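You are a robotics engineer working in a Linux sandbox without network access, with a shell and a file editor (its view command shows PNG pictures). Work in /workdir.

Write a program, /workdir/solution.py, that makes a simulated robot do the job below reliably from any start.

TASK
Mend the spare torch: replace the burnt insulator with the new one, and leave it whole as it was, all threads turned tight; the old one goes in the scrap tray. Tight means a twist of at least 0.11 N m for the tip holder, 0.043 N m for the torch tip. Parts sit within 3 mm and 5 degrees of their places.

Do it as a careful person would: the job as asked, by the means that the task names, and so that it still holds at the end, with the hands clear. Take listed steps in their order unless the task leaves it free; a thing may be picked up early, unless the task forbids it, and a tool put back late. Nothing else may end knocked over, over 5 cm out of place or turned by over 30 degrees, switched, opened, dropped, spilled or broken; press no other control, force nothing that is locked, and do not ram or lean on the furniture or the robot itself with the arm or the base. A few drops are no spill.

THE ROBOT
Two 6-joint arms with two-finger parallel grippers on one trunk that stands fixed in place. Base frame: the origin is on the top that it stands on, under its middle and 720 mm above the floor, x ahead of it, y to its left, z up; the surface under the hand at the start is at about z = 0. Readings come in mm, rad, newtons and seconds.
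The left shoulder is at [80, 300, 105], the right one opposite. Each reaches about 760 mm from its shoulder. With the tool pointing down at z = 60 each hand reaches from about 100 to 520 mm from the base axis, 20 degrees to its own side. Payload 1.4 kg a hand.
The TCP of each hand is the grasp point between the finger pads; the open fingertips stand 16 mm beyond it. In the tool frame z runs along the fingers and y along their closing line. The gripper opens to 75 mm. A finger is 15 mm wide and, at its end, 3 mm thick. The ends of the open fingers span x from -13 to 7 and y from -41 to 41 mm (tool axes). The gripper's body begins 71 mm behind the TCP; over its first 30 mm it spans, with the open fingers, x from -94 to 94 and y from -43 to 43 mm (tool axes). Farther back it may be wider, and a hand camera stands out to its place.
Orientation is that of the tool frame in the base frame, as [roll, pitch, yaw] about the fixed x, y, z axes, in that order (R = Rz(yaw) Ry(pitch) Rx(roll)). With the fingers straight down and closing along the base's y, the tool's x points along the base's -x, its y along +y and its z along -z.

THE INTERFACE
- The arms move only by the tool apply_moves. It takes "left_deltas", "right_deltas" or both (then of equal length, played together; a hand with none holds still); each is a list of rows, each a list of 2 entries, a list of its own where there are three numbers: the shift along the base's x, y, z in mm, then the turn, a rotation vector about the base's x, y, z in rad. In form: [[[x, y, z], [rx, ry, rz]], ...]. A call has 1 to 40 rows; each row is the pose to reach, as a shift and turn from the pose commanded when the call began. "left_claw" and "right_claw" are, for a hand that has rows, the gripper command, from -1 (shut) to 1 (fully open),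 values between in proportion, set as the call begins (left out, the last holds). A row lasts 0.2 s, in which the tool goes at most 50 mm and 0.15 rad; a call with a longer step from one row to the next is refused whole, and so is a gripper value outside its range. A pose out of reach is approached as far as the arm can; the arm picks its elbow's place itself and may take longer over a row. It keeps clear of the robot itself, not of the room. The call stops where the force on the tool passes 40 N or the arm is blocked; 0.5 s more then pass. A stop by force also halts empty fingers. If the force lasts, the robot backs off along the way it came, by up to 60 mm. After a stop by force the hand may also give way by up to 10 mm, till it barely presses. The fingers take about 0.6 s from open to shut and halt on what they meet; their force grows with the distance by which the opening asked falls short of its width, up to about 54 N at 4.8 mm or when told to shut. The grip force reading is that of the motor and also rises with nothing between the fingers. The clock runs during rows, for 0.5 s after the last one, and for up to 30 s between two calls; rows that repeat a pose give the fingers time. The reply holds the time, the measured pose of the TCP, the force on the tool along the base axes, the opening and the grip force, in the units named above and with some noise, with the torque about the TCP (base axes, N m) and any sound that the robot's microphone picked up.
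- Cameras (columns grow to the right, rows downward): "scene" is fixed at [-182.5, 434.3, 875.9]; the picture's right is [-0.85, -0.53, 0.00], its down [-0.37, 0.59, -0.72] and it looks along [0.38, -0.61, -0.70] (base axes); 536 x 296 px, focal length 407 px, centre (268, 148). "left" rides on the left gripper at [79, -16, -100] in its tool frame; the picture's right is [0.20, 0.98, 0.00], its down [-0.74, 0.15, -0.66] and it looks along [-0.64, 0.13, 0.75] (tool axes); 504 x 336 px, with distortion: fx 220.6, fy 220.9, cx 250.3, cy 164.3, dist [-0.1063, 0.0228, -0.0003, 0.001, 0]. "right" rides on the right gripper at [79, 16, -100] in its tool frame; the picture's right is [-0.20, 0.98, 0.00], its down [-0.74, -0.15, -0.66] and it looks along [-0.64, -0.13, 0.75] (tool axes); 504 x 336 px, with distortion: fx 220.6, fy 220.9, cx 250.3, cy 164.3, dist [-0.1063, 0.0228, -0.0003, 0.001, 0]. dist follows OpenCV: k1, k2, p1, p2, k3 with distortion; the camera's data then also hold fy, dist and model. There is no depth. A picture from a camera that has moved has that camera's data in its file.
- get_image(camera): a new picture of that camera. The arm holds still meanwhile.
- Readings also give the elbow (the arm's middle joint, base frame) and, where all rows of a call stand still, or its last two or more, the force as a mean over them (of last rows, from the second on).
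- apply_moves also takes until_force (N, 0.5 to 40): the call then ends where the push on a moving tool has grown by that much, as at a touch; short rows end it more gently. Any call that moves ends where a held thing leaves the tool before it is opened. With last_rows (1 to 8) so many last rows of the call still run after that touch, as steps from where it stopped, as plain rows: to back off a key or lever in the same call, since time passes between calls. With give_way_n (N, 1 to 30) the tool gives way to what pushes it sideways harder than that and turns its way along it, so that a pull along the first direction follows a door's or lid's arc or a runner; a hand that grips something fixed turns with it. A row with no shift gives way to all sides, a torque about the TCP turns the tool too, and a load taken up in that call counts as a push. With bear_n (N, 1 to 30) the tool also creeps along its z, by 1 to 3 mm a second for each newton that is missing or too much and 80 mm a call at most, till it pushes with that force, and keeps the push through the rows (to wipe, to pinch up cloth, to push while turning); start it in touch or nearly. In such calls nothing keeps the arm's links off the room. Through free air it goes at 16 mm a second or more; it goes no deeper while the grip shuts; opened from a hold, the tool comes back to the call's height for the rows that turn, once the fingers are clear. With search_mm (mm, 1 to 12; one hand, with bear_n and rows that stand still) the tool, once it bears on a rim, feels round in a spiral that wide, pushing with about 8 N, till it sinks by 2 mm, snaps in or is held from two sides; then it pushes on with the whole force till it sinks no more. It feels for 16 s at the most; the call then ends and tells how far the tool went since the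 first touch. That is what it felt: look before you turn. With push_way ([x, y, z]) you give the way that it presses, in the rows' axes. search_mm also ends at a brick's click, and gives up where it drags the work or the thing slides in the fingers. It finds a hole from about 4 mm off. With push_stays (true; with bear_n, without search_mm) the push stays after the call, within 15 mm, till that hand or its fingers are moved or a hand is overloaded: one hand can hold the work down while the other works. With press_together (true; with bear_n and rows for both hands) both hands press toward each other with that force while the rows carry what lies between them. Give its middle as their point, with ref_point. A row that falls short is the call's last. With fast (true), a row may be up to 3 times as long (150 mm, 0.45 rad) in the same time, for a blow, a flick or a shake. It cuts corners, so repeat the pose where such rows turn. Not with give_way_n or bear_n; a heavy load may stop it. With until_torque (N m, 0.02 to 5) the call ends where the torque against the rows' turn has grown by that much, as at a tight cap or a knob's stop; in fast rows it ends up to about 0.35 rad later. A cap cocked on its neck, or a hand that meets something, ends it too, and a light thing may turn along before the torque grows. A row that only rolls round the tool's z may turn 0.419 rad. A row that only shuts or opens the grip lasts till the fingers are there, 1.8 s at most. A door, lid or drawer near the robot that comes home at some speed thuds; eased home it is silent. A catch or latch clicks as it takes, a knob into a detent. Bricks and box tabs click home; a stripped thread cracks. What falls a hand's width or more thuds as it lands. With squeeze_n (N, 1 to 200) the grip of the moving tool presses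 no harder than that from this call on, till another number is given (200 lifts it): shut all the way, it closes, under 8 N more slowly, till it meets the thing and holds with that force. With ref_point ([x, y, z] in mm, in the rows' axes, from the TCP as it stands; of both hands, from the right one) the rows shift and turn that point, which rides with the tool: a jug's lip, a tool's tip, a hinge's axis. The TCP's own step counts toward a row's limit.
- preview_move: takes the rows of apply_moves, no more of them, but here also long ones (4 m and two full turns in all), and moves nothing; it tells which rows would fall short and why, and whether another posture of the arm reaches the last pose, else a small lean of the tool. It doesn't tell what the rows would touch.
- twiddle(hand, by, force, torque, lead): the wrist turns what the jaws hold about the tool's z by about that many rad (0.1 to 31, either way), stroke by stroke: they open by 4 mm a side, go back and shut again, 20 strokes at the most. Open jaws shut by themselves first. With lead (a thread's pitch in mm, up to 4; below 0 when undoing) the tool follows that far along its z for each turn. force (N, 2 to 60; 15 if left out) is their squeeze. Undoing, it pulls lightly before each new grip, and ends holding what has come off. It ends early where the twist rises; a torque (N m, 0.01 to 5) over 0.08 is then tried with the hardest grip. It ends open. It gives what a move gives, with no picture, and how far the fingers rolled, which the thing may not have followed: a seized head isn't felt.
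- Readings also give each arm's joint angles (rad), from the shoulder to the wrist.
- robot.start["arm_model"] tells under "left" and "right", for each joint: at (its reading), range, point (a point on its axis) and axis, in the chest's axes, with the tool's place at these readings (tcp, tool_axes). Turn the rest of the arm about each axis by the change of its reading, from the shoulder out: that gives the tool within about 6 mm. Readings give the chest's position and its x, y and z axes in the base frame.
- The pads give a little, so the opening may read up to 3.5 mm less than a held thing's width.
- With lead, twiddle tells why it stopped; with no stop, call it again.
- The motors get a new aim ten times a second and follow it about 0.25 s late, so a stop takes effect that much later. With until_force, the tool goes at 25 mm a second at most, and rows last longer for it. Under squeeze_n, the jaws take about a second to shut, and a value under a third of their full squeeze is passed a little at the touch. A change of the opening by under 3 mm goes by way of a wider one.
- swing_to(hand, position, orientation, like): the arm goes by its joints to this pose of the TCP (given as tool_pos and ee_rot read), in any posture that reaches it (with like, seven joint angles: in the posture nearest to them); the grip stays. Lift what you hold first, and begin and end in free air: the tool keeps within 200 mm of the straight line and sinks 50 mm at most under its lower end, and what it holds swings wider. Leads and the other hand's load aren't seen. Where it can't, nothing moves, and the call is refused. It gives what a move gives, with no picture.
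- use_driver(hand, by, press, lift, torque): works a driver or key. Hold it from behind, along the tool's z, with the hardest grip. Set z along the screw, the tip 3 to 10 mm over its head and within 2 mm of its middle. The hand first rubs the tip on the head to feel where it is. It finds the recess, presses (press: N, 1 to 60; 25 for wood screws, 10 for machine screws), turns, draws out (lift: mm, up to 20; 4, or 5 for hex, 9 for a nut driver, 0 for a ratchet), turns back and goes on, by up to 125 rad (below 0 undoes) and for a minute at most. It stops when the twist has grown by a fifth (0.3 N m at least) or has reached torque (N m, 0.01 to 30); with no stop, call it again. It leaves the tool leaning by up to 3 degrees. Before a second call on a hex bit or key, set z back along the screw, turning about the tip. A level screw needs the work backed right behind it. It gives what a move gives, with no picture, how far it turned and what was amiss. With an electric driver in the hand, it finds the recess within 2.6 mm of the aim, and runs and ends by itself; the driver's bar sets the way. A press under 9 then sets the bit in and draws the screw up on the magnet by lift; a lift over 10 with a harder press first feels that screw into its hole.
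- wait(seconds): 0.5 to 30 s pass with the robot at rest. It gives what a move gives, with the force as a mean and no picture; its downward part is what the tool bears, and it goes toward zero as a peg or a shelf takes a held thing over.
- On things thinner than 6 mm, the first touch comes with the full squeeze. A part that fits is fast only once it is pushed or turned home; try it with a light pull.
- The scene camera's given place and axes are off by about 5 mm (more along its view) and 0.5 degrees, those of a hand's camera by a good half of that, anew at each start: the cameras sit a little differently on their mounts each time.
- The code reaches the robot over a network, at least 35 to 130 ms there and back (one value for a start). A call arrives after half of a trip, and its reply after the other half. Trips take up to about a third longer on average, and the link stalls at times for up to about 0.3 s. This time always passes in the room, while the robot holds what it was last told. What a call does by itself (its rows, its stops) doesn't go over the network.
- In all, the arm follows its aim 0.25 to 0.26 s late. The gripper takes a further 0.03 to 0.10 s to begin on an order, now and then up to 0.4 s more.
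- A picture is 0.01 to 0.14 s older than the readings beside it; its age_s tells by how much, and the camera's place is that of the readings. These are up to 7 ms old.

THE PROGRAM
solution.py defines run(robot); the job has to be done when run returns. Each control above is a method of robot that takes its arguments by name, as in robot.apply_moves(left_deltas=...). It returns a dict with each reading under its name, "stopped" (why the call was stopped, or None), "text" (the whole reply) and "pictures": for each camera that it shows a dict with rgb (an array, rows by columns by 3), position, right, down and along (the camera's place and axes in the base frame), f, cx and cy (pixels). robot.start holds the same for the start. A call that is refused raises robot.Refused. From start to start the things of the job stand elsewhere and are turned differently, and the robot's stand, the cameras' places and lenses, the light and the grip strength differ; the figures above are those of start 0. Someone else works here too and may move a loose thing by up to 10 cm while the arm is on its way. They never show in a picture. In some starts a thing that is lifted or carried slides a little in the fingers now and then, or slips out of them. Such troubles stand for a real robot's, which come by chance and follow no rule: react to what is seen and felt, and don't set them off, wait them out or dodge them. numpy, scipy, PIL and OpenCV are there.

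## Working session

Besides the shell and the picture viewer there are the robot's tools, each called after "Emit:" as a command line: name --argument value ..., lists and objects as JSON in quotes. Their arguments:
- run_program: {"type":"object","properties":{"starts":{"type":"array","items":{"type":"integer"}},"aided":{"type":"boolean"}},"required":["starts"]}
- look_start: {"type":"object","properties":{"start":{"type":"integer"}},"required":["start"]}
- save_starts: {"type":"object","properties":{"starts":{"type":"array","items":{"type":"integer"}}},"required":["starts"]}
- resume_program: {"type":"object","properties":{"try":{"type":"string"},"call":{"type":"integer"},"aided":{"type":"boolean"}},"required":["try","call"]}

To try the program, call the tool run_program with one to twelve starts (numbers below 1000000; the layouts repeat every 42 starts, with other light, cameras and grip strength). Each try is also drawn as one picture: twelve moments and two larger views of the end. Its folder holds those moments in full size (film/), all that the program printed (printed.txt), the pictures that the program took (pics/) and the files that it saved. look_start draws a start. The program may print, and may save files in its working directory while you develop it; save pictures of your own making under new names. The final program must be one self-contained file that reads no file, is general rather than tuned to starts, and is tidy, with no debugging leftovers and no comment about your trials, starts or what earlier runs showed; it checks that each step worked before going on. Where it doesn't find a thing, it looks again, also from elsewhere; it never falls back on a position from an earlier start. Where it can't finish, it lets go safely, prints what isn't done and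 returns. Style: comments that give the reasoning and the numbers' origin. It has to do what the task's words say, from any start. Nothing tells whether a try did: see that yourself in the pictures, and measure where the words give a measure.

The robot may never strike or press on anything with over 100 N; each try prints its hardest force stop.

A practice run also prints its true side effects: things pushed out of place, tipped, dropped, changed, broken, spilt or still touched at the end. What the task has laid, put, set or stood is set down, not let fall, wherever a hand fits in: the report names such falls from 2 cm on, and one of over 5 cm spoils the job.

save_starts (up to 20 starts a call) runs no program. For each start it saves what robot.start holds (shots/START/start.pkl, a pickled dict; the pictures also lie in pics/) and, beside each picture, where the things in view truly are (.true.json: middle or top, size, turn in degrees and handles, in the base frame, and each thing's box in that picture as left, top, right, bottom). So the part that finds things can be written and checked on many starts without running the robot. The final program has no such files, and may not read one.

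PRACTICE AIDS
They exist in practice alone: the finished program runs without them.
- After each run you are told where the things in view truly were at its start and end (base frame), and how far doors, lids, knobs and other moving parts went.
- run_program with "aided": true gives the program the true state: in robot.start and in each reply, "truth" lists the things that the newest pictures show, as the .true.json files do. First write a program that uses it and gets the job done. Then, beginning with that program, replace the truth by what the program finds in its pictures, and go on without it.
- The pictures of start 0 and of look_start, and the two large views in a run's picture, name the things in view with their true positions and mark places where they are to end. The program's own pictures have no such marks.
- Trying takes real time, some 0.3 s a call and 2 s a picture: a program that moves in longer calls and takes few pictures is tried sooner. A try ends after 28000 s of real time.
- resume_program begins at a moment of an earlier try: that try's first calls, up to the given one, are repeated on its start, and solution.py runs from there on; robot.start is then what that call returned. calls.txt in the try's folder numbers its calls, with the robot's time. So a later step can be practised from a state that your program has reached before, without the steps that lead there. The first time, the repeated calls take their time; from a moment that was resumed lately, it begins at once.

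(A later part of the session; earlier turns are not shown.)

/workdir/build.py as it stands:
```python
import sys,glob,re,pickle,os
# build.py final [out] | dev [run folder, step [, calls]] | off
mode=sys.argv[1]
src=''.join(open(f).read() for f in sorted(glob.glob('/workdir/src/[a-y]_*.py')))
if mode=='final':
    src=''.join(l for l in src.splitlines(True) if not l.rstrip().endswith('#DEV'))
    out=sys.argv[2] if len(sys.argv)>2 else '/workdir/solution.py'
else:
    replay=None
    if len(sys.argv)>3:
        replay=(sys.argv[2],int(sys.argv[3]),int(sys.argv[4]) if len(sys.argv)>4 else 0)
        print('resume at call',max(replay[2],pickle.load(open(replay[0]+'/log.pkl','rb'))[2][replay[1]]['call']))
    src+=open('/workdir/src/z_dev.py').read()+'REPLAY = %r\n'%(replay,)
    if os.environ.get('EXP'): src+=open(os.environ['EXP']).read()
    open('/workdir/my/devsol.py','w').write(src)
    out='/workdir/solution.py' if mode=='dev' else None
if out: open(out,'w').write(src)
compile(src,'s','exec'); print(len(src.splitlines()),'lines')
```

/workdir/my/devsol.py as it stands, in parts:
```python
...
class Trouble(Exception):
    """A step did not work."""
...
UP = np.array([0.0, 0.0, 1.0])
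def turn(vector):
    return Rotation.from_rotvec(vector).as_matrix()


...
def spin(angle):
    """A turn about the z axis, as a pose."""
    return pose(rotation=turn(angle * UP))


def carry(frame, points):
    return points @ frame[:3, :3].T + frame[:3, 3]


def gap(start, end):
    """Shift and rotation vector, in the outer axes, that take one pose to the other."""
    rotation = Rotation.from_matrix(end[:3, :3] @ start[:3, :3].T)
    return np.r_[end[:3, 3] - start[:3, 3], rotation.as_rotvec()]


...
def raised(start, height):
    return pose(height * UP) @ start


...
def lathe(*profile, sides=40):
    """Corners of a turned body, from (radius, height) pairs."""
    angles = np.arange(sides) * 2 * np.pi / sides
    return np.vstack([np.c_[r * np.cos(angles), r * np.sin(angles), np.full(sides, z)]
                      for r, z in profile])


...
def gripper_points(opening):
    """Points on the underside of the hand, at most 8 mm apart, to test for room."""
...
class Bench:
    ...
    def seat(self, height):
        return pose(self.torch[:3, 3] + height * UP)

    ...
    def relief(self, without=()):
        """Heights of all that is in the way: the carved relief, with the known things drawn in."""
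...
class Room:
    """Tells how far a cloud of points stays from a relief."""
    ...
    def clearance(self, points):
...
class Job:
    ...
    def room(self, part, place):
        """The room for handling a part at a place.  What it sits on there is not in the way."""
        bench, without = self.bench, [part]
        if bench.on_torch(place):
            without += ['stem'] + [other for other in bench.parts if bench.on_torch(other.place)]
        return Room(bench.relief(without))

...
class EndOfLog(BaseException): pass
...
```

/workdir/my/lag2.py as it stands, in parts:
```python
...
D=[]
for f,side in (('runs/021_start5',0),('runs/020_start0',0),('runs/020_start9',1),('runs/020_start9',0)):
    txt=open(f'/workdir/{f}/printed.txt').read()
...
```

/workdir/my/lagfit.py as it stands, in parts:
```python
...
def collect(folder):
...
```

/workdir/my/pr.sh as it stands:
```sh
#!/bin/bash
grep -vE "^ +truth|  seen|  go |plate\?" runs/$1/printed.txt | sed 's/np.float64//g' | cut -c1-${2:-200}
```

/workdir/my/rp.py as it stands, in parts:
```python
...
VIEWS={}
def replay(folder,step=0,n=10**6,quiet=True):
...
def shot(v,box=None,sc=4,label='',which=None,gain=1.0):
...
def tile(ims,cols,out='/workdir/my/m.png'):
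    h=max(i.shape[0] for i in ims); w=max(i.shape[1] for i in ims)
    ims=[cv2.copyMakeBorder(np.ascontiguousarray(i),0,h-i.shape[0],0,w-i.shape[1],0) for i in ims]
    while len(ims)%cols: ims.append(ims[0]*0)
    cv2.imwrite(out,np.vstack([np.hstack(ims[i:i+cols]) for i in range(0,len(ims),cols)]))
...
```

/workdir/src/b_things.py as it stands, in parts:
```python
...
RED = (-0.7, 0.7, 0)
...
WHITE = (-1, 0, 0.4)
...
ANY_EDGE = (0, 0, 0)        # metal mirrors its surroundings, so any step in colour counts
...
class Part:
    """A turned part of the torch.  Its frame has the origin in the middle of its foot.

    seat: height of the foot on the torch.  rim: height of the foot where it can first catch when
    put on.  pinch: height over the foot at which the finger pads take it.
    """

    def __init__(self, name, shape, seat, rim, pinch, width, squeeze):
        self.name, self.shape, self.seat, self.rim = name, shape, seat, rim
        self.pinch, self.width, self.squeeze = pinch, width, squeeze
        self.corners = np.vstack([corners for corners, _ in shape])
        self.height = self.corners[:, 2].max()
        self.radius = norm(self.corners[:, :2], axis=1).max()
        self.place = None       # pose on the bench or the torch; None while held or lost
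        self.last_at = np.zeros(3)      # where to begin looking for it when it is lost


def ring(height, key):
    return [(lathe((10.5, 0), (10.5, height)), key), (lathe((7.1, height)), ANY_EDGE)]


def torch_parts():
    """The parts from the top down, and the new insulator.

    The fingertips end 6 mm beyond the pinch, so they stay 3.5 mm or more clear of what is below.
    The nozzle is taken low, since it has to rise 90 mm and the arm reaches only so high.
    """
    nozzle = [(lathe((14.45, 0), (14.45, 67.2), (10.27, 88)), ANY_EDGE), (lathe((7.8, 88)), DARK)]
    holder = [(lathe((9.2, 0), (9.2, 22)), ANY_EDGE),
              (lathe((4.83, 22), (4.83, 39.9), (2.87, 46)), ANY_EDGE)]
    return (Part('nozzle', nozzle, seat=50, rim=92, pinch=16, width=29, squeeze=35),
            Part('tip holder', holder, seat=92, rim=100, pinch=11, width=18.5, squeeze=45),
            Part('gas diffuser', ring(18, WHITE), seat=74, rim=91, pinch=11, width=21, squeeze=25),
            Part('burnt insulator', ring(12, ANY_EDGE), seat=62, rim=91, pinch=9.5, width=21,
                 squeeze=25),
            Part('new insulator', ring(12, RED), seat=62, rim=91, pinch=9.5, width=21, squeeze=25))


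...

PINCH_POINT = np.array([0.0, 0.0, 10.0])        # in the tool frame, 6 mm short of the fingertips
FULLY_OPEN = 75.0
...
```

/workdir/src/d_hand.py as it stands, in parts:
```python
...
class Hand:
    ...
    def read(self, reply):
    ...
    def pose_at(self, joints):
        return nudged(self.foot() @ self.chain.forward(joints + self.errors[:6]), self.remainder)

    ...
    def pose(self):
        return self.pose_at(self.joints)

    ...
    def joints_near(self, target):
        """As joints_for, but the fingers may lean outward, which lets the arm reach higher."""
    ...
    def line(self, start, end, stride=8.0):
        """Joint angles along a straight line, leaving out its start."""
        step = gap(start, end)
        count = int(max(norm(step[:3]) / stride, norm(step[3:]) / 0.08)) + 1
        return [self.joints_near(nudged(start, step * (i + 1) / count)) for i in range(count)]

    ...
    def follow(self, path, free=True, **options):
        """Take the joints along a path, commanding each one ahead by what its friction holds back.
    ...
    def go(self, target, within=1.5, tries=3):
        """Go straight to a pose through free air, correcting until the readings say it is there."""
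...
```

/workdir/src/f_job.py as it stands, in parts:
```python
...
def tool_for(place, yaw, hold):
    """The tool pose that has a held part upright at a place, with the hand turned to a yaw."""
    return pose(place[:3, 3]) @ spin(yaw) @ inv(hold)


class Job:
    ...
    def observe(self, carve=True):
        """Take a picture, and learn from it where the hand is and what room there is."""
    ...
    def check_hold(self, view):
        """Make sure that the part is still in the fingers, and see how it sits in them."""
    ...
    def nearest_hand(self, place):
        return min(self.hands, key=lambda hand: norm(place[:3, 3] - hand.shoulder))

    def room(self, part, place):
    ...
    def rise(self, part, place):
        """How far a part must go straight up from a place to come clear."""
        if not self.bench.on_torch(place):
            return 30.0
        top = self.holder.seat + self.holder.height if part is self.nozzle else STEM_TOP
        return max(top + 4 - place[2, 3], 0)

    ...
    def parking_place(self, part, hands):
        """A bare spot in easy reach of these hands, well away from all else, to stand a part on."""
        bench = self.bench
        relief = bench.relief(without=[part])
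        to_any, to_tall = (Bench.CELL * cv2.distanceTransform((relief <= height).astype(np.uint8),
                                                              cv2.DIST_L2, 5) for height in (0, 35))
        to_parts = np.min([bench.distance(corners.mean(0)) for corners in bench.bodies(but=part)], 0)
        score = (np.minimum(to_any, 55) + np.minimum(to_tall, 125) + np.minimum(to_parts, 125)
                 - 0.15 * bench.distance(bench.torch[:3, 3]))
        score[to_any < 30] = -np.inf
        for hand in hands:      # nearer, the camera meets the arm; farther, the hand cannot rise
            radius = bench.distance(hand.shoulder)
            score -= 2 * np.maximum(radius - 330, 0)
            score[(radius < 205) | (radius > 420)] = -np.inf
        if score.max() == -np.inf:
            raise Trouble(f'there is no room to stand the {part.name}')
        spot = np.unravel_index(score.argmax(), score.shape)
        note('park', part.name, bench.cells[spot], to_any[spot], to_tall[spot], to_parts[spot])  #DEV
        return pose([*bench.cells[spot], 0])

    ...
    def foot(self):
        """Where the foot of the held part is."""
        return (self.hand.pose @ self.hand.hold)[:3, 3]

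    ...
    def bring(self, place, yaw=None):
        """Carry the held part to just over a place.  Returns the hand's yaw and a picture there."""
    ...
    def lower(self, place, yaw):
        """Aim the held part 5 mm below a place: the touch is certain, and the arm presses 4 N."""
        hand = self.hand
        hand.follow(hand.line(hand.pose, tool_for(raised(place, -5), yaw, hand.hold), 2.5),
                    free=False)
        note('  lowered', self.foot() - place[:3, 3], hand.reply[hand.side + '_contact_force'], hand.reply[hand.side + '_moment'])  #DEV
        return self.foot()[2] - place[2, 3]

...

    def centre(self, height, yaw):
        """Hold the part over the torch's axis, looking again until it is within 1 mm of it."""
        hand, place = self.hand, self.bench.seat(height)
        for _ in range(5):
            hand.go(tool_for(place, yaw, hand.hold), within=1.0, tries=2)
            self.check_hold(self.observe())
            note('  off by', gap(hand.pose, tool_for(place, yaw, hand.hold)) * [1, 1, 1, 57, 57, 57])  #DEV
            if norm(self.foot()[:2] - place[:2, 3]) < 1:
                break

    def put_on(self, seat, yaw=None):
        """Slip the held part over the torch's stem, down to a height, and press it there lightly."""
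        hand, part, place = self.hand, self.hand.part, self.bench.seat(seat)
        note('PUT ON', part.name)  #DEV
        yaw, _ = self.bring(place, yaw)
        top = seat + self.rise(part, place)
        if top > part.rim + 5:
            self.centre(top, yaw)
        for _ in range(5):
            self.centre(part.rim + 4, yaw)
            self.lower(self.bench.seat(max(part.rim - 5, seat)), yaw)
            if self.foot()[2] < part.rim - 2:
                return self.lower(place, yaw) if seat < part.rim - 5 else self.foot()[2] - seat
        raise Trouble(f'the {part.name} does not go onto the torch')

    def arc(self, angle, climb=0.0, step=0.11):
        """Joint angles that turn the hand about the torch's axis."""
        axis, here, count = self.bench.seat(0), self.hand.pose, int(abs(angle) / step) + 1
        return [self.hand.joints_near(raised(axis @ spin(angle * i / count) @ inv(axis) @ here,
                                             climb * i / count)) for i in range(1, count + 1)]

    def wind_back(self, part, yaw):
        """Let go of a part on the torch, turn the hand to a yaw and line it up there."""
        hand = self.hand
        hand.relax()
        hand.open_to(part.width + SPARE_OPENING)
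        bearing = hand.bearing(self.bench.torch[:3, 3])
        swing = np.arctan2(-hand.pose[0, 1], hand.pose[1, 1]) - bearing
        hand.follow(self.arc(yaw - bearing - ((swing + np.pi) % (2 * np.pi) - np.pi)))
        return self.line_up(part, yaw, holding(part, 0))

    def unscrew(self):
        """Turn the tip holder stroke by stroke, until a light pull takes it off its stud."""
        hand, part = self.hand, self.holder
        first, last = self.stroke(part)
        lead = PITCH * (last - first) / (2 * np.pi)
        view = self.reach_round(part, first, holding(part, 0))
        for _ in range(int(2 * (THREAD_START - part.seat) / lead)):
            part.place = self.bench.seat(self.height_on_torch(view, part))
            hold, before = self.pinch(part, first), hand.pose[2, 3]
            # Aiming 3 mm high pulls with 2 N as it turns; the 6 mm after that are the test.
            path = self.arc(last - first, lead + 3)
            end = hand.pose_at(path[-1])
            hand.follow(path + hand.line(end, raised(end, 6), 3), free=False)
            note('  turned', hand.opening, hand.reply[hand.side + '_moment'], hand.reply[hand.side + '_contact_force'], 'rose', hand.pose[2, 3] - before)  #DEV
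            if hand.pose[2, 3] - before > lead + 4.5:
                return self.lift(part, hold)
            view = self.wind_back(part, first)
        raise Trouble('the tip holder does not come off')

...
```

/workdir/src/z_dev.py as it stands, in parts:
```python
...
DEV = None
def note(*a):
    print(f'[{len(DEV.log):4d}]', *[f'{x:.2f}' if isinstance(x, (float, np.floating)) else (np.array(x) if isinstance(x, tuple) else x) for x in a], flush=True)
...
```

```bash
cd /workdir; python - <<'E'
s=open('src/f_job.py').read()
old=s[s.index("    def centre(self"):s.index("    def arc(self")]
new='''    def centre(self, height, yaw):
        """Hold the part over the torch's axis, looking again until it is within 1.5 mm of it."""
        hand, place = self.hand, self.bench.seat(height)
        for _ in range(4):
            hand.go(tool_for(place, yaw, hand.hold), within=1.2, tries=2)
            self.check_hold(self.observe())
            note('  off by', gap(hand.pose, tool_for(place, yaw, hand.hold)) * [1, 1, 1, 57, 57, 57])  #DEV
            if norm(self.foot()[:2] - place[:2, 3]) < 1.5:
                break

    def rock(self, place, yaw):
        """Roll the held part twice round its foot, like a settling coin, bearing on it lightly.

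        The parts fit to 0.3 mm, finer than the arm can aim.  Tilted, a part dips over the edge that
        it rests on, and that edge draws it to the middle.
        """
        hand, rows = self.hand, np.arange(1, 25)
        tilts = hand.part.rock * np.minimum(np.minimum(rows, 24 - rows) / 3, 1)
        level_tool = spin(yaw) @ inv(hand.hold)
        hand.follow([hand.joints_near(pose(place[:3, 3], turn(tilt * turn(angle * UP)[:, 0]))
                                      @ level_tool)
                     for tilt, angle in zip(tilts, rows * np.pi / 6)], free=False)

    def put_on(self, seat, yaw=None):
        """Slip the held part over the torch's stem and lower it to a height, or as far as it goes."""
        hand, part, place = self.hand, self.hand.part, self.bench.seat(seat)
        note('PUT ON', part.name)  #DEV
        yaw, _ = self.bring(place, yaw)
        top, inside = seat + self.rise(part, place), self.bench.seat(max(part.rim - 5, seat))
        if top > part.rim + 5:
            self.centre(top, yaw)
        for attempt in range(6):
            if attempt % 2:
                self.rock(self.bench.seat(part.rim - 6), yaw)
            else:
                self.centre(part.rim + 4, yaw)
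            self.lower(inside, yaw)
            if self.foot()[2] < part.rim - 4.3:     # caught, it reads up to 3 mm low
                return self.lower(place, yaw)
        raise Trouble(f'the {part.name} does not go onto the torch')

'''
s=s.replace(old,new)
s=s.replace("""        return min(self.hands, key=lambda hand: norm(place[:3, 3] - hand.shoulder))
""","""        \"\"\"The right hand, unless the left one is clearly nearer.\"\"\"
        right, left = (norm(place[:3, 3] - hand.shoulder) for hand in self.hands)
        return self.hands[int(left < right - 60)]
""")
s=s.replace("""np.minimum(to_tall, 125) + np.minimum(to_parts, 125)
                 - 0.15""","""np.minimum(to_tall, 105) + np.minimum(to_parts, spacing)
                 - 0.15""")
s=s.replace("""        score = (np.minimum(to_any, 55)""","""        spacing = 120 if part is self.nozzle else 75    # the hand's body passes over the others
        score = (np.minimum(to_any, 50)""")
s=s.replace("""            # Aiming 3 mm high pulls with 2 N as it turns; the 6 mm after that are the test.
            path = self.arc(last - first, lead + 3)
            end = hand.pose_at(path[-1])
            hand.follow(path + hand.line(end, raised(end, 6), 3), free=False)""","""            # Aiming 2 mm high pulls with 2 N as it turns; the 6 mm after that are the test.
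            path = self.arc(last - first, lead + 2)
            end = hand.pose_at(path[-1])
            hand.follow(path + hand.line(end, raised(end, 6), 3), free=False)""")
open('src/f_job.py','w').write(s)
s=open('src/b_things.py').read()
s=s.replace("""    put on.  pinch: height over the foot at which the finger pads take it.
""","""    put on.  rock: how far it may be tilted there.  pinch: height over the foot at which the finger
    pads take it.
""")
s=s.replace("seat, rim, pinch, width, squeeze):","seat, rim, rock, pinch, width, squeeze):")
s=s.replace("self.name, self.shape, self.seat, self.rim = name, shape, seat, rim","self.name, self.shape, self.seat, self.rim, self.rock = name, shape, seat, rim, rock")
old=s[s.index("    return (Part('nozzle'"):s.index("PINCH_POINT =")]
new='''    insulator = dict(seat=62, rim=91, rock=0.18, pinch=9.5, width=21, squeeze=25)
    return (Part('nozzle', nozzle, seat=50, rim=92, rock=0.1, pinch=16, width=29, squeeze=35),
            Part('tip holder', holder, seat=92, rim=100, rock=0.18, pinch=11, width=18.5, squeeze=45),
            Part('gas diffuser', ring(18, WHITE), **dict(insulator, seat=74, pinch=11)),
            Part('burnt insulator', ring(12, ANY_EDGE), **insulator),
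            Part('new insulator', ring(12, RED), **insulator))


def torch_tip():
    """The tip is never taken out of its holder, only tried for tightness."""
    return Part('torch tip', [(lathe((4.83, 0), (2.87, 24)), ANY_EDGE)], seat=114, rim=114, rock=0,
                pinch=10, width=9.7, squeeze=30)


'''
s=s.replace(old,new)
open('src/b_things.py','w').write(s)
E
python build.py dev runs/021_start5 6
```

```text
resume at call 229
1496 lines
```

Emit:
resume_program --try "runs/021_start5" --call 229 --aided true

```text
start 5: the program ran to its end; ended at 784 s after 169 calls; force stops 0; side effects: none; picture: runs/024_start5/film.png
truly, at the start (base frame, mm): new insulator middle [125.0, -48.0, 6.0], turned 66.0 degrees; torch nozzle middle [215.0, -55.0, 94.0], turned -90.0 degrees; scrap tray top [195.0, 105.0, 4.0], turned -56.0 degrees; scrap tray middle [195.0, 105.0, 14.0], turned -56.0 degrees; leaflet middle [483.0, 3.0, 133.0], turned -75.0 degrees
truly, at the end (base frame, mm): tip holder middle [215.0, -55.0, 103.0], turned -22.0 degrees; torch nozzle middle [323.0, -278.0, 44.0], turned -143.0 degrees; leaflet middle [483.0, 3.0, 133.0], turned -75.0 degrees; scrap tray middle [195.0, 105.0, 14.0], turned -56.0 degrees
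]
         truth torch nozzle [323.0, -278.0, 44.0]; scrap tray [195.0, 105.0, 14.0]
[ 372]   seen no plate 0.00 0
[ 372] plan nozzle ('right', np.float64(7.0), 'lean', np.float64(-0.1), 'swing', np.float64(0.0))
[ 372] TAKE nozzle
[ 373] travel [ 118.87 -214.7   116.  ] clear 9 at 168.87 116.00
         truth torch nozzle [323.0, -278.0, 44.0]; scrap tray [195.0, 105.0, 14.0]
[ 375]   seen no plate 0.00 0
[ 375]   locate nozzle [ 119.92 -214.84    0.  ] 0.72 189
      go [ -0.8  -1.  -89.4] -> [ 1.7  0.6  0.4  0.2 -0.8 -0.1]
      go [1.7 0.6 0.4] -> [ 1.1  0.4 -0.4  0.1 -0.4  0.1]
         truth torch nozzle [323.0, -278.0, 44.0]; scrap tray [195.0, 105.0, 14.0]
[ 378]   seen no plate 0.00 0
[ 378]   locate nozzle [ 120.62 -214.99    0.  ] 0.50 155
Trouble in fitting the nozzle: the fingers could not be set round the nozzle.
      go [  0.    0.  143.6] -> [-0.8 -0.   0.4  0.2  0.  -0.3]
         truth torch nozzle [323.0, -278.0, 44.0]; scrap tray [195.0, 105.0, 14.0]
[ 382]   seen no plate 0.00 0
[ 382] plan nozzle ('right', np.float64(7.0), 'lean', np.float64(-0.1), 'swing', np.float64(0.0))
[ 382] TAKE nozzle
[ 383] travel [ 118.93 -214.94  116.  ] clear 9 at 169.74 116.00
         truth torch nozzle [323.0, -278.0, 44.0]; scrap tray [195.0, 105.0, 14.0]
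[ 385]   seen no plate 0.00 0
[ 385]   locate nozzle [ 119.75 -215.1     0.  ] 0.75 191
      go [-2.8 -0.6  1.2] -> [-0.3  0.5  0.4  0.1 -0.1 -0. ]
      go [ -0.3   0.5 -89.7] -> [ 3.5  0.7  0.3  0.2 -0.8 -0.1]
      go [3.5 0.7 0.3] -> [ 2.4  1.2 -0.1  0.1 -0.6  0. ]
      go [ 2.4  1.2 -0.1] -> [ 2.2  0.5 -0.1  0.2 -0.5 -0.1]
         truth torch nozzle [323.0, -278.0, 44.0]; scrap tray [195.0, 105.0, 14.0]
[ 390]   seen no plate 0.00 0
[ 390]   locate nozzle [ 120.97 -215.24    0.  ] 0.57 151
[ 390]   off by [ 3.39  0.36 -0.09  0.18 -0.47 -0.14]
      go [ 3.4  0.4 -0.1] -> [ 2.9  1.6  0.1  0.  -0.5  0.1]
      go [2.9 1.6 0.1] -> [ 2.3  0.3 -0.3  0.1 -0.3 -0.1]
      go [ 2.3  0.3 -0.3] -> [ 1.8  0.6 -0.3  0.1 -0.2 -0.1]
         truth torch nozzle [324.0, -277.0, 44.0] tilt 1; scrap tray [195.0, 105.0, 14.0]
[ 394]   seen no plate 0.00 0
[ 394]   locate nozzle [ 121.14 -215.55    0.  ] 0.54 154
Trouble in fitting the nozzle: the fingers could not be set round the nozzle.
      go [  0.    0.  143.5] -> [-2.6 -0.8  1.1  0.   0.4 -0.3]
         truth torch nozzle [323.0, -278.0, 44.0]; scrap tray [195.0, 105.0, 14.0]
[ 398]   seen no plate 0.00 0
Not done: fitting the nozzle, clearing the hands
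```

```bash
cd /workdir; my/pr.sh 024_start5 | head -170
```

```text
[ 229] STEP 6 fitting the gas diffuser cpu 0.72
[ 229] plan gas diffuser ('right', (15.0), 'lean', (-0.0), 'swing', (0.0))
[ 229] TAKE gas diffuser
[ 230] travel [  34.36 -335.96   58.  ] clear 9 at 128.00 128.00
[ 232]   locate gas diffuser [  35.64 -335.05    0.  ] 0.98 113
[ 237]   locate gas diffuser [  35.27 -336.21    0.  ] 0.96 136
[ 237]   off by [ 0.74 -2.41  0.53  0.   -0.02  0.08]
[ 240]   locate gas diffuser [  35.07 -336.37    0.  ] 0.99 137
[ 240]   off by [ 0.58 -1.05  0.29  0.06  0.07 -0.09]
[ 242]   shut 20.00 22.60
[ 244]   held gas diffuser [-0.61 -0.65 -0.24] 0.76 90 | slid [-0.7  -0.77 -1.04] 0.76 88 opening 20.00
[ 244] PUT ON gas diffuser
[ 244] travel [ -0.25  -0.4  132.19] clear 9 at 110.60 132.19
[ 246]   held gas diffuser [-0.65 -0.72 -0.14] 0.54 89 | slid [  2.7    7.12 -15.76] 0.36 112 opening 20.00
[ 249]   held gas diffuser [-0.87 -0.66 -0.29] 0.61 88 | slid [ 5.3  14.39  1.23] 0.41 118 opening 20.00
[ 249]   off by [ 0.59  0.66  0.73 -0.09 -0.34  0.04]
[ 251]   held gas diffuser [-0.62 -0.81 -0.2 ] 0.61 89 | slid [  2.31  11.79 -10.2 ] 0.39 113 opening 20.00
[ 251]   off by [ 0.5   0.6  -0.47  0.12 -0.3  -0.04]
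[ 252]   lowered [-0.61 -0.5   3.1 ] [-0.1, 0.9, 6.9] [0.02, 0.0, 0.02]
[ 254]   lowered [ 0.82  0.9  -5.52] [1.2, 0.6, 0.8] [-0.03, 0.02, -0.01]
[ 255]   lowered [ 0.68  0.81 -1.63] [1.6, 0.8, 7.5] [-0.05, 0.05, 0.04]
[ 259]   height gas diffuser [ 0.06 -0.04 73.58] 0.71 117
[ 259] STEP 7 screwing the tip holder tight cpu 2.63
[ 259] plan tip holder ('right', (8.0), 'lean', (-0.0), 'swing', (-0.26))
[ 259] TAKE tip holder
[ 260] travel [ 96.36 -76.6   74.  ] clear 9 at 129.04 114.00
[ 262]   locate tip holder [ 96.47 -76.41   0.  ] 0.73 99
[ 266]   locate tip holder [ 97.23 -76.57   0.  ] 0.64 144
[ 266]   off by [ 1.72 -0.34  0.55 -0.22  0.27 -0.2 ]
[ 268]   shut 18.50 41.10
[ 270]   held tip holder [-0.62 -0.39  0.01] 0.59 90 | slid [-0.92  0.14  0.35] 0.62 90 opening 18.50
[ 270] stroke 180.00 0.00
[ 270] PUT ON tip holder
[ 270] travel [  1.11  -0.68 131.95] clear 9 at 109.50 131.95
[ 272]   held tip holder [-0.54 -0.19  0.29] 0.77 91 | slid [ 6.64  3.18 13.59] 0.50 111 opening 18.50
[ 274]   held tip holder [-0.68 -0.21  0.08] 0.72 90 | slid [-0.95  7.7   4.29] 0.44 101 opening 18.50
[ 274]   off by [-0.59  0.59 -0.16  0.45 -0.59  0.25]
[ 275]   lowered [ 0.2  -1.    2.83] [0.5, 0.6, 4.9] [-0.01, 0.06, 0.04]
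[ 277]   lowered [-1.6   1.55 -2.55] [0.7, 3.2, 3.2] [-0.08, 0.04, -0.1]
[ 278]   lowered [-1.59  1.45 -2.75] [-0.3, 2.6, 5.4] [-0.08, 0.07, -0.09]
[ 280]   twisted [   1.75   -0.68   -0.62    0.99   -0.06 -178.18] 16.50 [0.0, -0.24, 0.06] [-0.9, 0.9, 3.2] None
[ 286]   off by [ 0.46  0.2   0.63 -0.09 -0.21 -0.26]
[ 286]   height tip holder [ 0.    0.23 95.19] 0.63 145
[ 288]   shut 16.50 43.00
[ 289]   twisted [  -0.64    0.79   -0.75    0.83    0.28 -178.53] 16.50 [-0.01, -0.09, 0.01] [-0.3, 2.8, 2.9] None
[ 293]   off by [-0.81  2.06  0.58 -0.01 -0.68  0.15]
[ 297]   off by [ 0.35 -1.02  0.31 -0.14 -0.15 -0.01]
[ 297]   height tip holder [ 0.01  0.24 94.24] 0.66 145
[ 299]   shut 16.50 42.10
[ 300]   twisted [   0.53    0.16   -0.6     0.02    0.07 -178.25] 16.50 [0.16, -0.24, 0.05] [-0.9, 1.4, 1.0] None
[ 306]   off by [-0.45  0.56 -0.35  0.    0.17  0.05]
[ 306]   height tip holder [ 0.02  0.12 93.75] 0.55 143
[ 308]   shut 16.50 41.10
[ 309]   twisted [  -2.59    2.61   -0.7    -0.     -0.5  -178.36] 16.50 [0.22, -0.34, 0.03] [-0.3, -0.3, 0.9] None
[ 314]   off by [-0.53 -0.18  0.51  0.17 -0.    0.06]
[ 314]   height tip holder [ 0.42 -0.31 93.91] 0.67 146
[ 316]   shut 16.50 43.50
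[ 317]   twisted [  -1.31    1.24   -0.97   -0.1     0.14 -178.47] 16.50 [0.22, -0.3, -0.01] [-0.1, 0.1, 1.4] None
[ 322]   off by [-0.81  0.21  0.32 -0.01  0.03 -0.01]
[ 322]   height tip holder [ 0.36 -0.13 93.04] 0.71 144
[ 324]   shut 16.50 42.80
[ 325]   twisted [  -2.07    1.82   -0.95    0.28    0.65 -178.24] 16.50 [0.01, -0.16, 0.06] [1.3, 0.7, 2.3] None
[ 330]   off by [ 0.48 -0.19 -1.01  0.09 -0.5  -0.02]
[ 330]   height tip holder [ 0.04  0.14 92.  ] 0.70 143
[ 332]   shut 16.50 40.70
[ 333]   STOPPED ['stopped in row 4 (right hand): the torque grew by the amount asked; the commanded pose is now the measured one']
[ 333]   twisted [  0.15  -0.34   0.05  -0.47   0.04 -18.64] 16.50 [-0.02, -0.05, -0.15] [-0.7, 0.5, -0.3] stopped in row 4 (right hand): the torque grew by the amount asked; the commanded pose is now
[ 340]   off by [-0.77 -0.52  0.43 -0.02  0.19 -1.12]
[ 340]   height tip holder [ 0.1   0.09 92.07] 0.68 145
[ 342]   shut 18.50 40.60
[ 343]   STOPPED ['stopped in row 15 (right hand): the torque grew by the amount asked; the commanded pose is now the measured one']
[ 343]   twisted [ -0.7    0.5   -0.06  -0.08   0.12 -18.3 ] 16.50 [-0.08, 0.08, -0.04] [0.8, -0.3, 0.7] stopped in row 15 (right hand): the torque grew by the amount asked; the commanded pose is now 
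[ 346] STEP 8 making sure that the tip is tight cpu 5.96
[ 346] stroke 180.00 0.00
[ 347] travel [  0.   0. 166.] clear 9 at 164.55 166.00
[ 353]   off by [-0.32  0.66  1.51  0.14 -0.02 -0.07]
[ 355]   off by [-0.27  0.32  1.28  0.2  -0.01  0.14]
[ 357]   shut 8.50 41.00
[ 358]   STOPPED ['stopped in row 4 (right hand): the torque grew by the amount asked; the commanded pose is now the measured one']
[ 358]   twisted [ 0.01  0.04 -0.2  -0.11  0.   -1.08] 8.50 [0.06, -0.12, -0.01] [-0.2, -0.2, -0.1] stopped in row 4 (right hand): the torque grew by the amount asked; the commanded pose is now the me
[ 361] STEP 9 fitting the nozzle cpu 6.58
[ 361] plan nozzle ('right', (7.0), 'lean', (-0.1), 'swing', (0.0))
[ 361] TAKE nozzle
[ 362] travel [ 119.25 -217.3   116.  ] clear 9 at 171.00 171.00
[ 364]   locate nozzle [ 119.86 -214.6     0.  ] 0.65 188
[ 368]   locate nozzle [ 120.85 -215.05    0.  ] 0.47 153
Trouble in fitting the nozzle: the fingers could not be set round the nozzle.
[ 372] plan nozzle ('right', (7.0), 'lean', (-0.1), 'swing', (0.0))
[ 372] TAKE nozzle
[ 373] travel [ 118.87 -214.7   116.  ] clear 9 at 168.87 116.00
[ 375]   locate nozzle [ 119.92 -214.84    0.  ] 0.72 189
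[ 378]   locate nozzle [ 120.62 -214.99    0.  ] 0.50 155
Trouble in fitting the nozzle: the fingers could not be set round the nozzle.
[ 382] plan nozzle ('right', (7.0), 'lean', (-0.1), 'swing', (0.0))
[ 382] TAKE nozzle
[ 383] travel [ 118.93 -214.94  116.  ] clear 9 at 169.74 116.00
[ 385]   locate nozzle [ 119.75 -215.1     0.  ] 0.75 191
[ 390]   locate nozzle [ 120.97 -215.24    0.  ] 0.57 151
[ 390]   off by [ 3.39  0.36 -0.09  0.18 -0.47 -0.14]
[ 394]   locate nozzle [ 121.14 -215.55    0.  ] 0.54 154
Trouble in fitting the nozzle: the fingers could not be set round the nozzle.
Not done: fitting the nozzle, clearing the hands
```

```bash
cd /workdir; for s in 5 0 9; do my/pr.sh 020_start$s | grep -E "nozzle" | head -12; done; python build.py off; cd my; python - <<'E'
from rp import *
job=replay('runs/024_start5',9,395)
ks=[k for k in sorted(VIEWS)]
print(ks)
tile([shot(VIEWS[k],(150,0,450,300),2,k) for k in (364,368,378,390,394)],3)
E
```

```text
[  23] STEP 1 taking the nozzle off cpu 2.74
[  23] park nozzle [ 327. -282.] 113.33 125.87 253.61
[  23] plan nozzle ('right', (7.0), 'lean', (-0.1), 'swing', (0.0))
[  23] TAKE nozzle
[  34]   held nozzle [-0.12 -0.25 -0.09] 1.00 46 | slid [ -1.57   6.88 -10.61] 0.29 78 opening 28.50
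[  34] park nozzle [ 330. -276.] 112.11 124.64 249.80
[  34] SET DOWN nozzle
[  36]   held nozzle [-0.24 -0.28  0.03] 0.57 47 | slid [ -7.     9.15 -13.21] 0.29 87 opening 28.50
[  41]   locate nozzle [ 120.25 -217.21    0.  ] 0.79 187
[  23] STEP 1 taking the nozzle off cpu 2.40
[  23] park nozzle [ 285. -282.] 61.73 125.35 142.39
[  23] plan nozzle ('right', (7.0), 'lean', (-0.1), 'swing', (0.0))
[  23] TAKE nozzle
[  32]   held nozzle [-0.41  0.44 -0.2 ] 1.00 45 | slid [8.4  9.96 6.19] 0.52 83 opening 28.30
[  32] park nozzle [ 285. -282.] 61.73 125.35 142.39
[  32] SET DOWN nozzle
[  34]   held nozzle [-0.2  -0.07 -0.01] 0.77 44 | slid [-0.17  3.62 12.2 ] 0.69 48 opening 28.30
[  39]   locate nozzle [  88.48 -112.35    0.  ] 0.86 184
[  23] STEP 1 taking the nozzle off cpu 3.10
[  43] park nozzle [297.  72.] 53.95 113.36 136.24
[  43] plan nozzle ('left', (7.0), 'lean', (-0.1), 'swing', (0.0))
[  43] TAKE nozzle
[  55]   held nozzle [-0.17  0.3  -0.3 ] 0.98 50 | slid [-2.94  7.65  4.94] 0.54 56 opening 28.30
[  55] park nozzle [294.  78.] 53.95 117.47 136.52
[  55] SET DOWN nozzle
[  57]   held nozzle [-0.22  0.26 -0.18] 0.96 50 | slid [-1.17  7.17 14.03] 0.61 57 opening 28.30
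[  62]   locate nozzle [117.33  68.55   0.  ] 0.68 184
Not done: fitting the new insulator, fitting the gas diffuser, screwing the tip holder tight, making sure that the tip is tight, fitting the nozzle, clearing the hands
1496 lines
[364, 368, 372, 375, 378, 382, 385, 390, 394]
```

View /workdir/my/m.png

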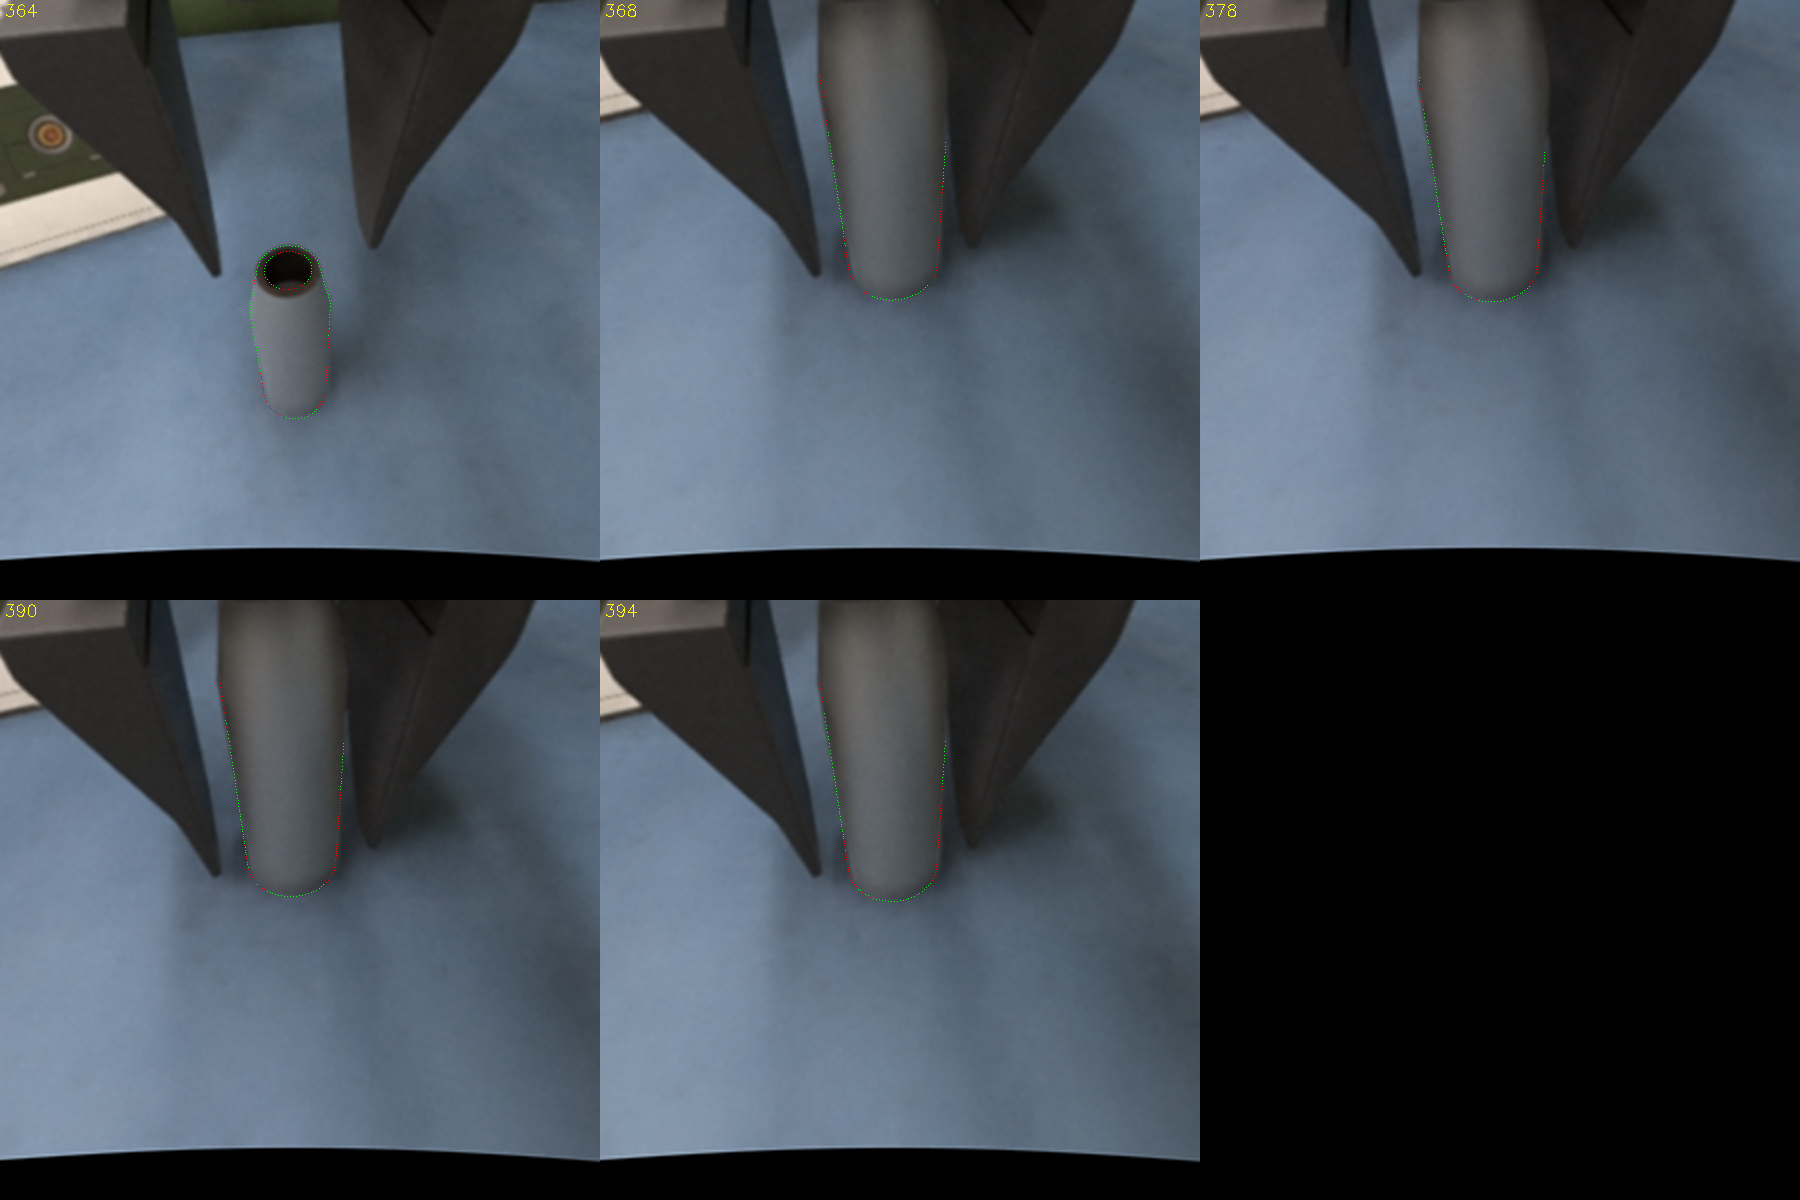

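```bash
cd /workdir/my; python - <<'E'
from lagfit import *
seq=collect('runs/024_start5')[0]
for s in seq:
    if 355<=s['i']<=398: print(s['i'],'n',s['n'],'q',s['q'][1:4].round(2),'dq',np.round((s['q']-s['q0'])*1000).astype(int),'slack',np.round((s['cmd']-s['q'])*1000).astype(int),s['f'])
job=replay('runs/024_start5',9,395); print(job.hand.friction, (job.hand.command-job.hand.joints)*1000)
E
cd ..; my/pr.sh 020_start5 | grep lowered
```

```text
355 n 5 q [0.23 1.52 1.4 ] dq [-1  1 -9  7 -3  0] slack [  0  -3 -15   8   4  15] [-1.7 -2.2  0.4]
356 n 1 q [0.23 1.52 1.4 ] dq [ 1 -1  1 -2 -1  0] slack [-1  0 -4  2  1  5] [-0.8 -0.6 -0.7]
357 n 38 q [0.23 1.52 1.4 ] dq [-2  3 -3  1  1 17] slack [0 0 0 0 0 0] [-0.2 -0.2 -0.1]
358 n 1 q [0.23 1.52 1.4 ] dq [0 0 0 0 0 0] slack [0 0 0 0 0 0] [-0.3  0.1  0.5]
359 n 2 q [0.23 1.52 1.4 ] dq [ 1  1 -1  2  1 -1] slack [-1 -1  1 -2 -1  1] [-0.7 -0.3  0.6]
360 n 7 q [0.21 1.43 1.48] dq [ -1 -27 -92  75   1  -4] slack [  1 -14   4   1  12   5] [1.1 1.8 0.8]
361 n 2 q [0.21 1.43 1.48] dq [ 0  0  0  0  0 -2] slack [  2 -14   4   1  12   7] [0.5 1.6 0.4]
362 n 29 q [0.07 1.79 1.21] dq [-981 -138  361 -262   -5  452] slack [  2 -15  14 -13 -11  14] [ 2.2 -1.1  1.4]
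364 n 15 q [0.15 2.07 0.87] dq [   9   77  286 -345    2   12] slack [  6  14  18 -29  -1  18] [-0.4 -0.5  6.9]
365 n 4 q [0.14 2.08 0.86] dq [ -2  -8   7 -11   0   0] slack [  2 -15  12 -20  -1  19] [ 2.3 -0.2  1.2]
366 n 4 q [0.14 2.07 0.86] dq [ 2  5 -7  0  0  6] slack [  6  16 -17 -22  -2  14] [-2.6 -0.8  1.4]
368 n 1 q [0.14 2.07 0.86] dq [-1 -1  0  1  0 -1] slack [ 0  1 -2 -3  0  4] [-0.7  0.1  1.7]
369 n 2 q [0.14 2.07 0.86] dq [0 0 0 0 0 0] slack [ 0  1 -2 -3  0  4] [-0.3  0.7  0. ]
370 n 21 q [0.1  1.55 1.43] dq [ -11  -43 -528  574    0  -18] slack [ -6   7 -13  11  -1   1] [-0.6  0.5 -0.5]
372 n 2 q [0.1  1.54 1.43] dq [0 0 0 0 0 0] slack [ -6   7 -13  11  -1   1] [-1.9  0.2 -0.2]
373 n 15 q [0.07 1.79 1.21] dq [   9  -29  243 -228   -3    4] slack [  3 -18  14 -10 -10  15] [2.4 0.1 1.5]
375 n 15 q [0.15 2.07 0.86] dq [   3   76  284 -343    3    5] slack [  5   9  21 -26  -2  16] [ 0.4 -0.6  5. ]
376 n 4 q [0.14 2.07 0.86] dq [-1 -4  1 -2 -2  3] slack [  0 -22  21 -25 -11  14] [2.  0.3 1.2]
378 n 1 q [0.14 2.07 0.86] dq [0 0 0 0 1 0] slack [ 0 -3  1 -5 -1  5] [ 0.9  0.1 -0.5]
379 n 2 q [0.14 2.07 0.86] dq [0 0 0 0 0 0] slack [ 0 -3  1 -5 -1  5] [ 0.8 -0.2  0.6]
380 n 21 q [0.09 1.55 1.43] dq [  -8  -51 -523  573    2  -12] slack [ -9  12 -17  10  -3  -3] [-2.  -0.4 -2.7]
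382 n 2 q [0.09 1.55 1.43] dq [ 0  1 -1  0  0  1] slack [ -9  11 -15  10  -3  -3] [-2.  -0.5 -2.4]
383 n 14 q [0.08 1.78 1.2 ] dq [   4  -16  235 -230   -4    4] slack [  5 -25  20 -10 -10  17] [ 2.1 -0.7  0.9]
385 n 4 q [0.07 1.79 1.21] dq [-2 -5  3  8  2  0] slack [ -1 -22  19  10  -2  17] [1.7 1.2 0. ]
386 n 15 q [0.14 2.08 0.86] dq [   7   69  292 -348    1    5] slack [  4  11  18 -29  -2  18] [ 0.6 -0.1  5.4]
387 n 4 q [0.14 2.08 0.86] dq [-4 -1 -1 -2 -2 -1] slack [  2  -6 -15 -29 -10  19] [-1.5 -0.5  0.1]
388 n 4 q [0.14 2.08 0.86] dq [ 4 -1  0 -2  2  1] slack [  4  -5   1 -29  -2  19] [ 0.1 -1.   1.7]
390 n 4 q [0.14 2.08 0.86] dq [-6  1 -1 -1 -3 -1] slack [ -3  15 -20 -29  -9   9] [-2.6 -0.3  0.9]
391 n 4 q [0.14 2.07 0.86] dq [ 6 -1 -1 -1  2  1] slack [  4  16 -19 -30  -1  19] [-2.6  0.   0.5]
392 n 4 q [0.14 2.07 0.86] dq [-1  0  0 -2  1  0] slack [ -1  17 -20 -29  -2  19] [-2.2 -0.2  2.3]
394 n 1 q [0.14 2.07 0.86] dq [ 0 -1  0  0  0  0] slack [ -1  -3   0 -11   0   7] [ 0.1 -0.1  1.9]
395 n 2 q [0.14 2.07 0.86] dq [0 0 0 0 0 0] slack [  0  -3   0 -11   0   8] [0.5 0.3 0.7]
396 n 21 q [0.09 1.55 1.42] dq [  -7  -50 -521  564    0  -13] slack [-10  12 -21  16  -1   0] [-2.7  0.2 -2.3]
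[1.13 1.11 1.14 1.29 1.09 1.3 ] [ 0.31  0.54 -0.2  -0.35  0.02  0.31]
[  37]   lowered [-2.44  0.18  0.56] [0.8, 0.7, 8.2] [-0.14, 0.05, -0.02]
[ 125]   lowered [-0.93 -1.08  0.92] [-1.1, -0.9, 5.5] [-0.1, 0.01, 0.01]
[ 143]   lowered [-0.61 -0.68  1.63] [1.9, 0.4, 10.9] [-0.05, -0.02, -0.02]
[ 160]   lowered [1.99 0.84 0.63] [-1.1, -0.2, 6.1] [-0.01, 0.02, -0.02]
```

```bash
cd /workdir/my; my_pr() { grep -vE "^ +truth|  seen|  go |plate\?" ../runs/$1/printed.txt | sed 's/np.float64//g' | cut -c1-200; }; my_pr 020_start9 | tail -22; python - <<'E'
from rp import *
import devsol
def travel(self, target):
    hand=self.hand; here,points=hand.pose,gripper_points(hand.opening)
    rel=np.maximum(self.bench.relief(),30); room=Room(rel)
    print('here',here[:3,3],'target',target[:3,3], hand.joints, hand.joints_near(target))
    for height in (0,100,150,190,220):
        ends=[raised(end,max(height-end[2,3],0)) for end in (here,target)]
        first,last=(hand.joints_near(e) for e in ends)
        n=int(np.abs(last-first).max()/0.06)+1
        print(height,[room.clearance(carry(hand.pose_at(first+(last-first)*i/n),points)) for i in range(n+1)], (last-first))
    devsol.PTS=np.vstack([carry(hand.pose_at(first+(last-first)*i/3),points[::3]) for i in range(4)])
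    raise EndOfLog('x')
Job.travel=travel
job=replay('runs/020_start9',5,10**6,quiet=False)
cv2.imwrite('m.png',relief(job,devsol.PTS))
E
```

```text
[ 249] TAKE burnt insulator
[ 250] travel [  0.   0. 128.] clear 9 at 56.18 128.00
[ 257]   off by [-0.45  0.46  0.25  0.09 -0.27  0.22]
[ 259]   shut 20.00 26.50
[ 261]   held burnt insulator [-0.57  0.78  0.04] 0.60 89 | slid [ 1.7  -1.16 14.44] 0.52 83 opening 20.00
[ 261] travel [ 71.34 181.88  61.96] clear 9 at 131.96 131.96
[ 263]   held burnt insulator [-0.62  0.87 -0.1 ] 0.58 89 | slid [-0.6  -1.1  -5.28] 0.51 86 opening 20.00
[ 263] tray? [ 70.1  174.77  -0.25] 0.74 334
[ 263] SET DOWN burnt insulator
[ 264]   lowered [ 0.26 -2.11 -0.88] [0.7, -0.2, 6.4] [0.09, -0.05, -0.01]
[ 268]   locate burnt insulator [ 70.65 179.37   4.  ] 0.79 108
[ 268] STEP 5 fitting the new insulator cpu 18.11
[ 268] plan new insulator ('left', (12.4), 'lean', (-0.0), 'swing', (0.65))
[ 268] TAKE new insulator
Trouble in fitting the new insulator: the left hand has no free way to [ 77. 105.  58.].
[ 273] plan new insulator ('left', (12.4), 'lean', (-0.0), 'swing', (0.65))
[ 273] TAKE new insulator
Trouble in fitting the new insulator: the left hand has no free way to [ 77. 105.  58.].
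[ 277] plan new insulator ('left', (12.4), 'lean', (-0.0), 'swing', (0.65))
[ 277] TAKE new insulator
Trouble in fitting the new insulator: the left hand has no free way to [ 77. 105.  58.].
Not done: fitting the new insulator, fitting the gas diffuser, screwing the tip holder tight, making sure that the tip is tight, fitting the nozzle, clearing the hands
[ 268] STEP 5 fitting the new insulator cpu 0.72
[ 268] plan new insulator ('left', np.float64(12.4), 'lean', np.float64(-0.0), 'swing', np.float64(0.65))
[ 268] TAKE new insulator
Trouble in fitting the new insulator: the left hand cannot reach [ 77. 105.  58.].
      go [  0.    0.  114.9] -> [-2.6  1.4  1.3  2.7  4.2 -0. ]
         truth new insulator [62.0, 88.0, 6.0]; gas diffuser [247.0, 293.0, 9.0]; tip holder [339.0, 196.0, 11.0]; torch tip [339.0, 196.0, 31.0]; torch nozzle [280.0, 67.0, 44.0]; burnt insulator [231.0, 177.0, 10.0]; scrap tray [228.0, 171.0, 14.0]
[ 273]   seen [-1.07  1.67  0.34 -0.14  0.26 -0.31] 0.88 189 at [ 70.61 180.49 169.08]
[ 273] plan new insulator ('left', np.float64(12.4), 'lean', np.float64(-0.0), 'swing', np.float64(0.65))
[ 273] TAKE new insulator
Trouble in fitting the new insulator: the left hand cannot reach [ 77. 105.  58.].
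         truth new insulator [62.0, 88.0, 6.0]; gas diffuser [247.0, 293.0, 9.0]; tip holder [339.0, 196.0, 11.0]; torch tip [339.0, 196.0, 31.0]; torch nozzle [280.0, 67.0, 44.0]; burnt insulator [231.0, 177.0, 10.0]; scrap tray [228.0, 171.0, 14.0]
[ 277]   seen [ 0.41  0.59  0.18 -0.08 -0.15  0.25] 0.88 185 at [ 70.98 180.24 169.56]
[ 277] plan new insulator ('left', np.float64(12.4), 'lean', np.float64(-0.0), 'swing', np.float64(0.65))
[ 277] TAKE new insulator
Trouble in fitting the new insulator: the left hand cannot reach [ 77. 105.  58.].
         truth new insulator [62.0, 88.0, 6.0]; gas diffuser [247.0, 293.0, 9.0]; tip holder [339.0, 196.0, 11.0]; torch tip [339.0, 196.0, 31.0]; torch nozzle [280.0, 67.0, 44.0]; burnt insulator [231.0, 177.0, 10.0]; scrap tray [228.0, 171.0, 14.0]
[ 281]   seen [-0.06  0.14 -0.   -0.04 -0.04  0.  ] 0.89 187 at [ 70.92 180.27 169.65]
Not done: fitting the new insulator, fitting the gas diffuser, screwing the tip holder tight, making sure that the tip is tight, fitting the nozzle, clearing the handsTraceback (most recent call last):
  File "<stdin>", line 16, in <module>
AttributeError: module 'devsol' has no attribute 'PTS'
```

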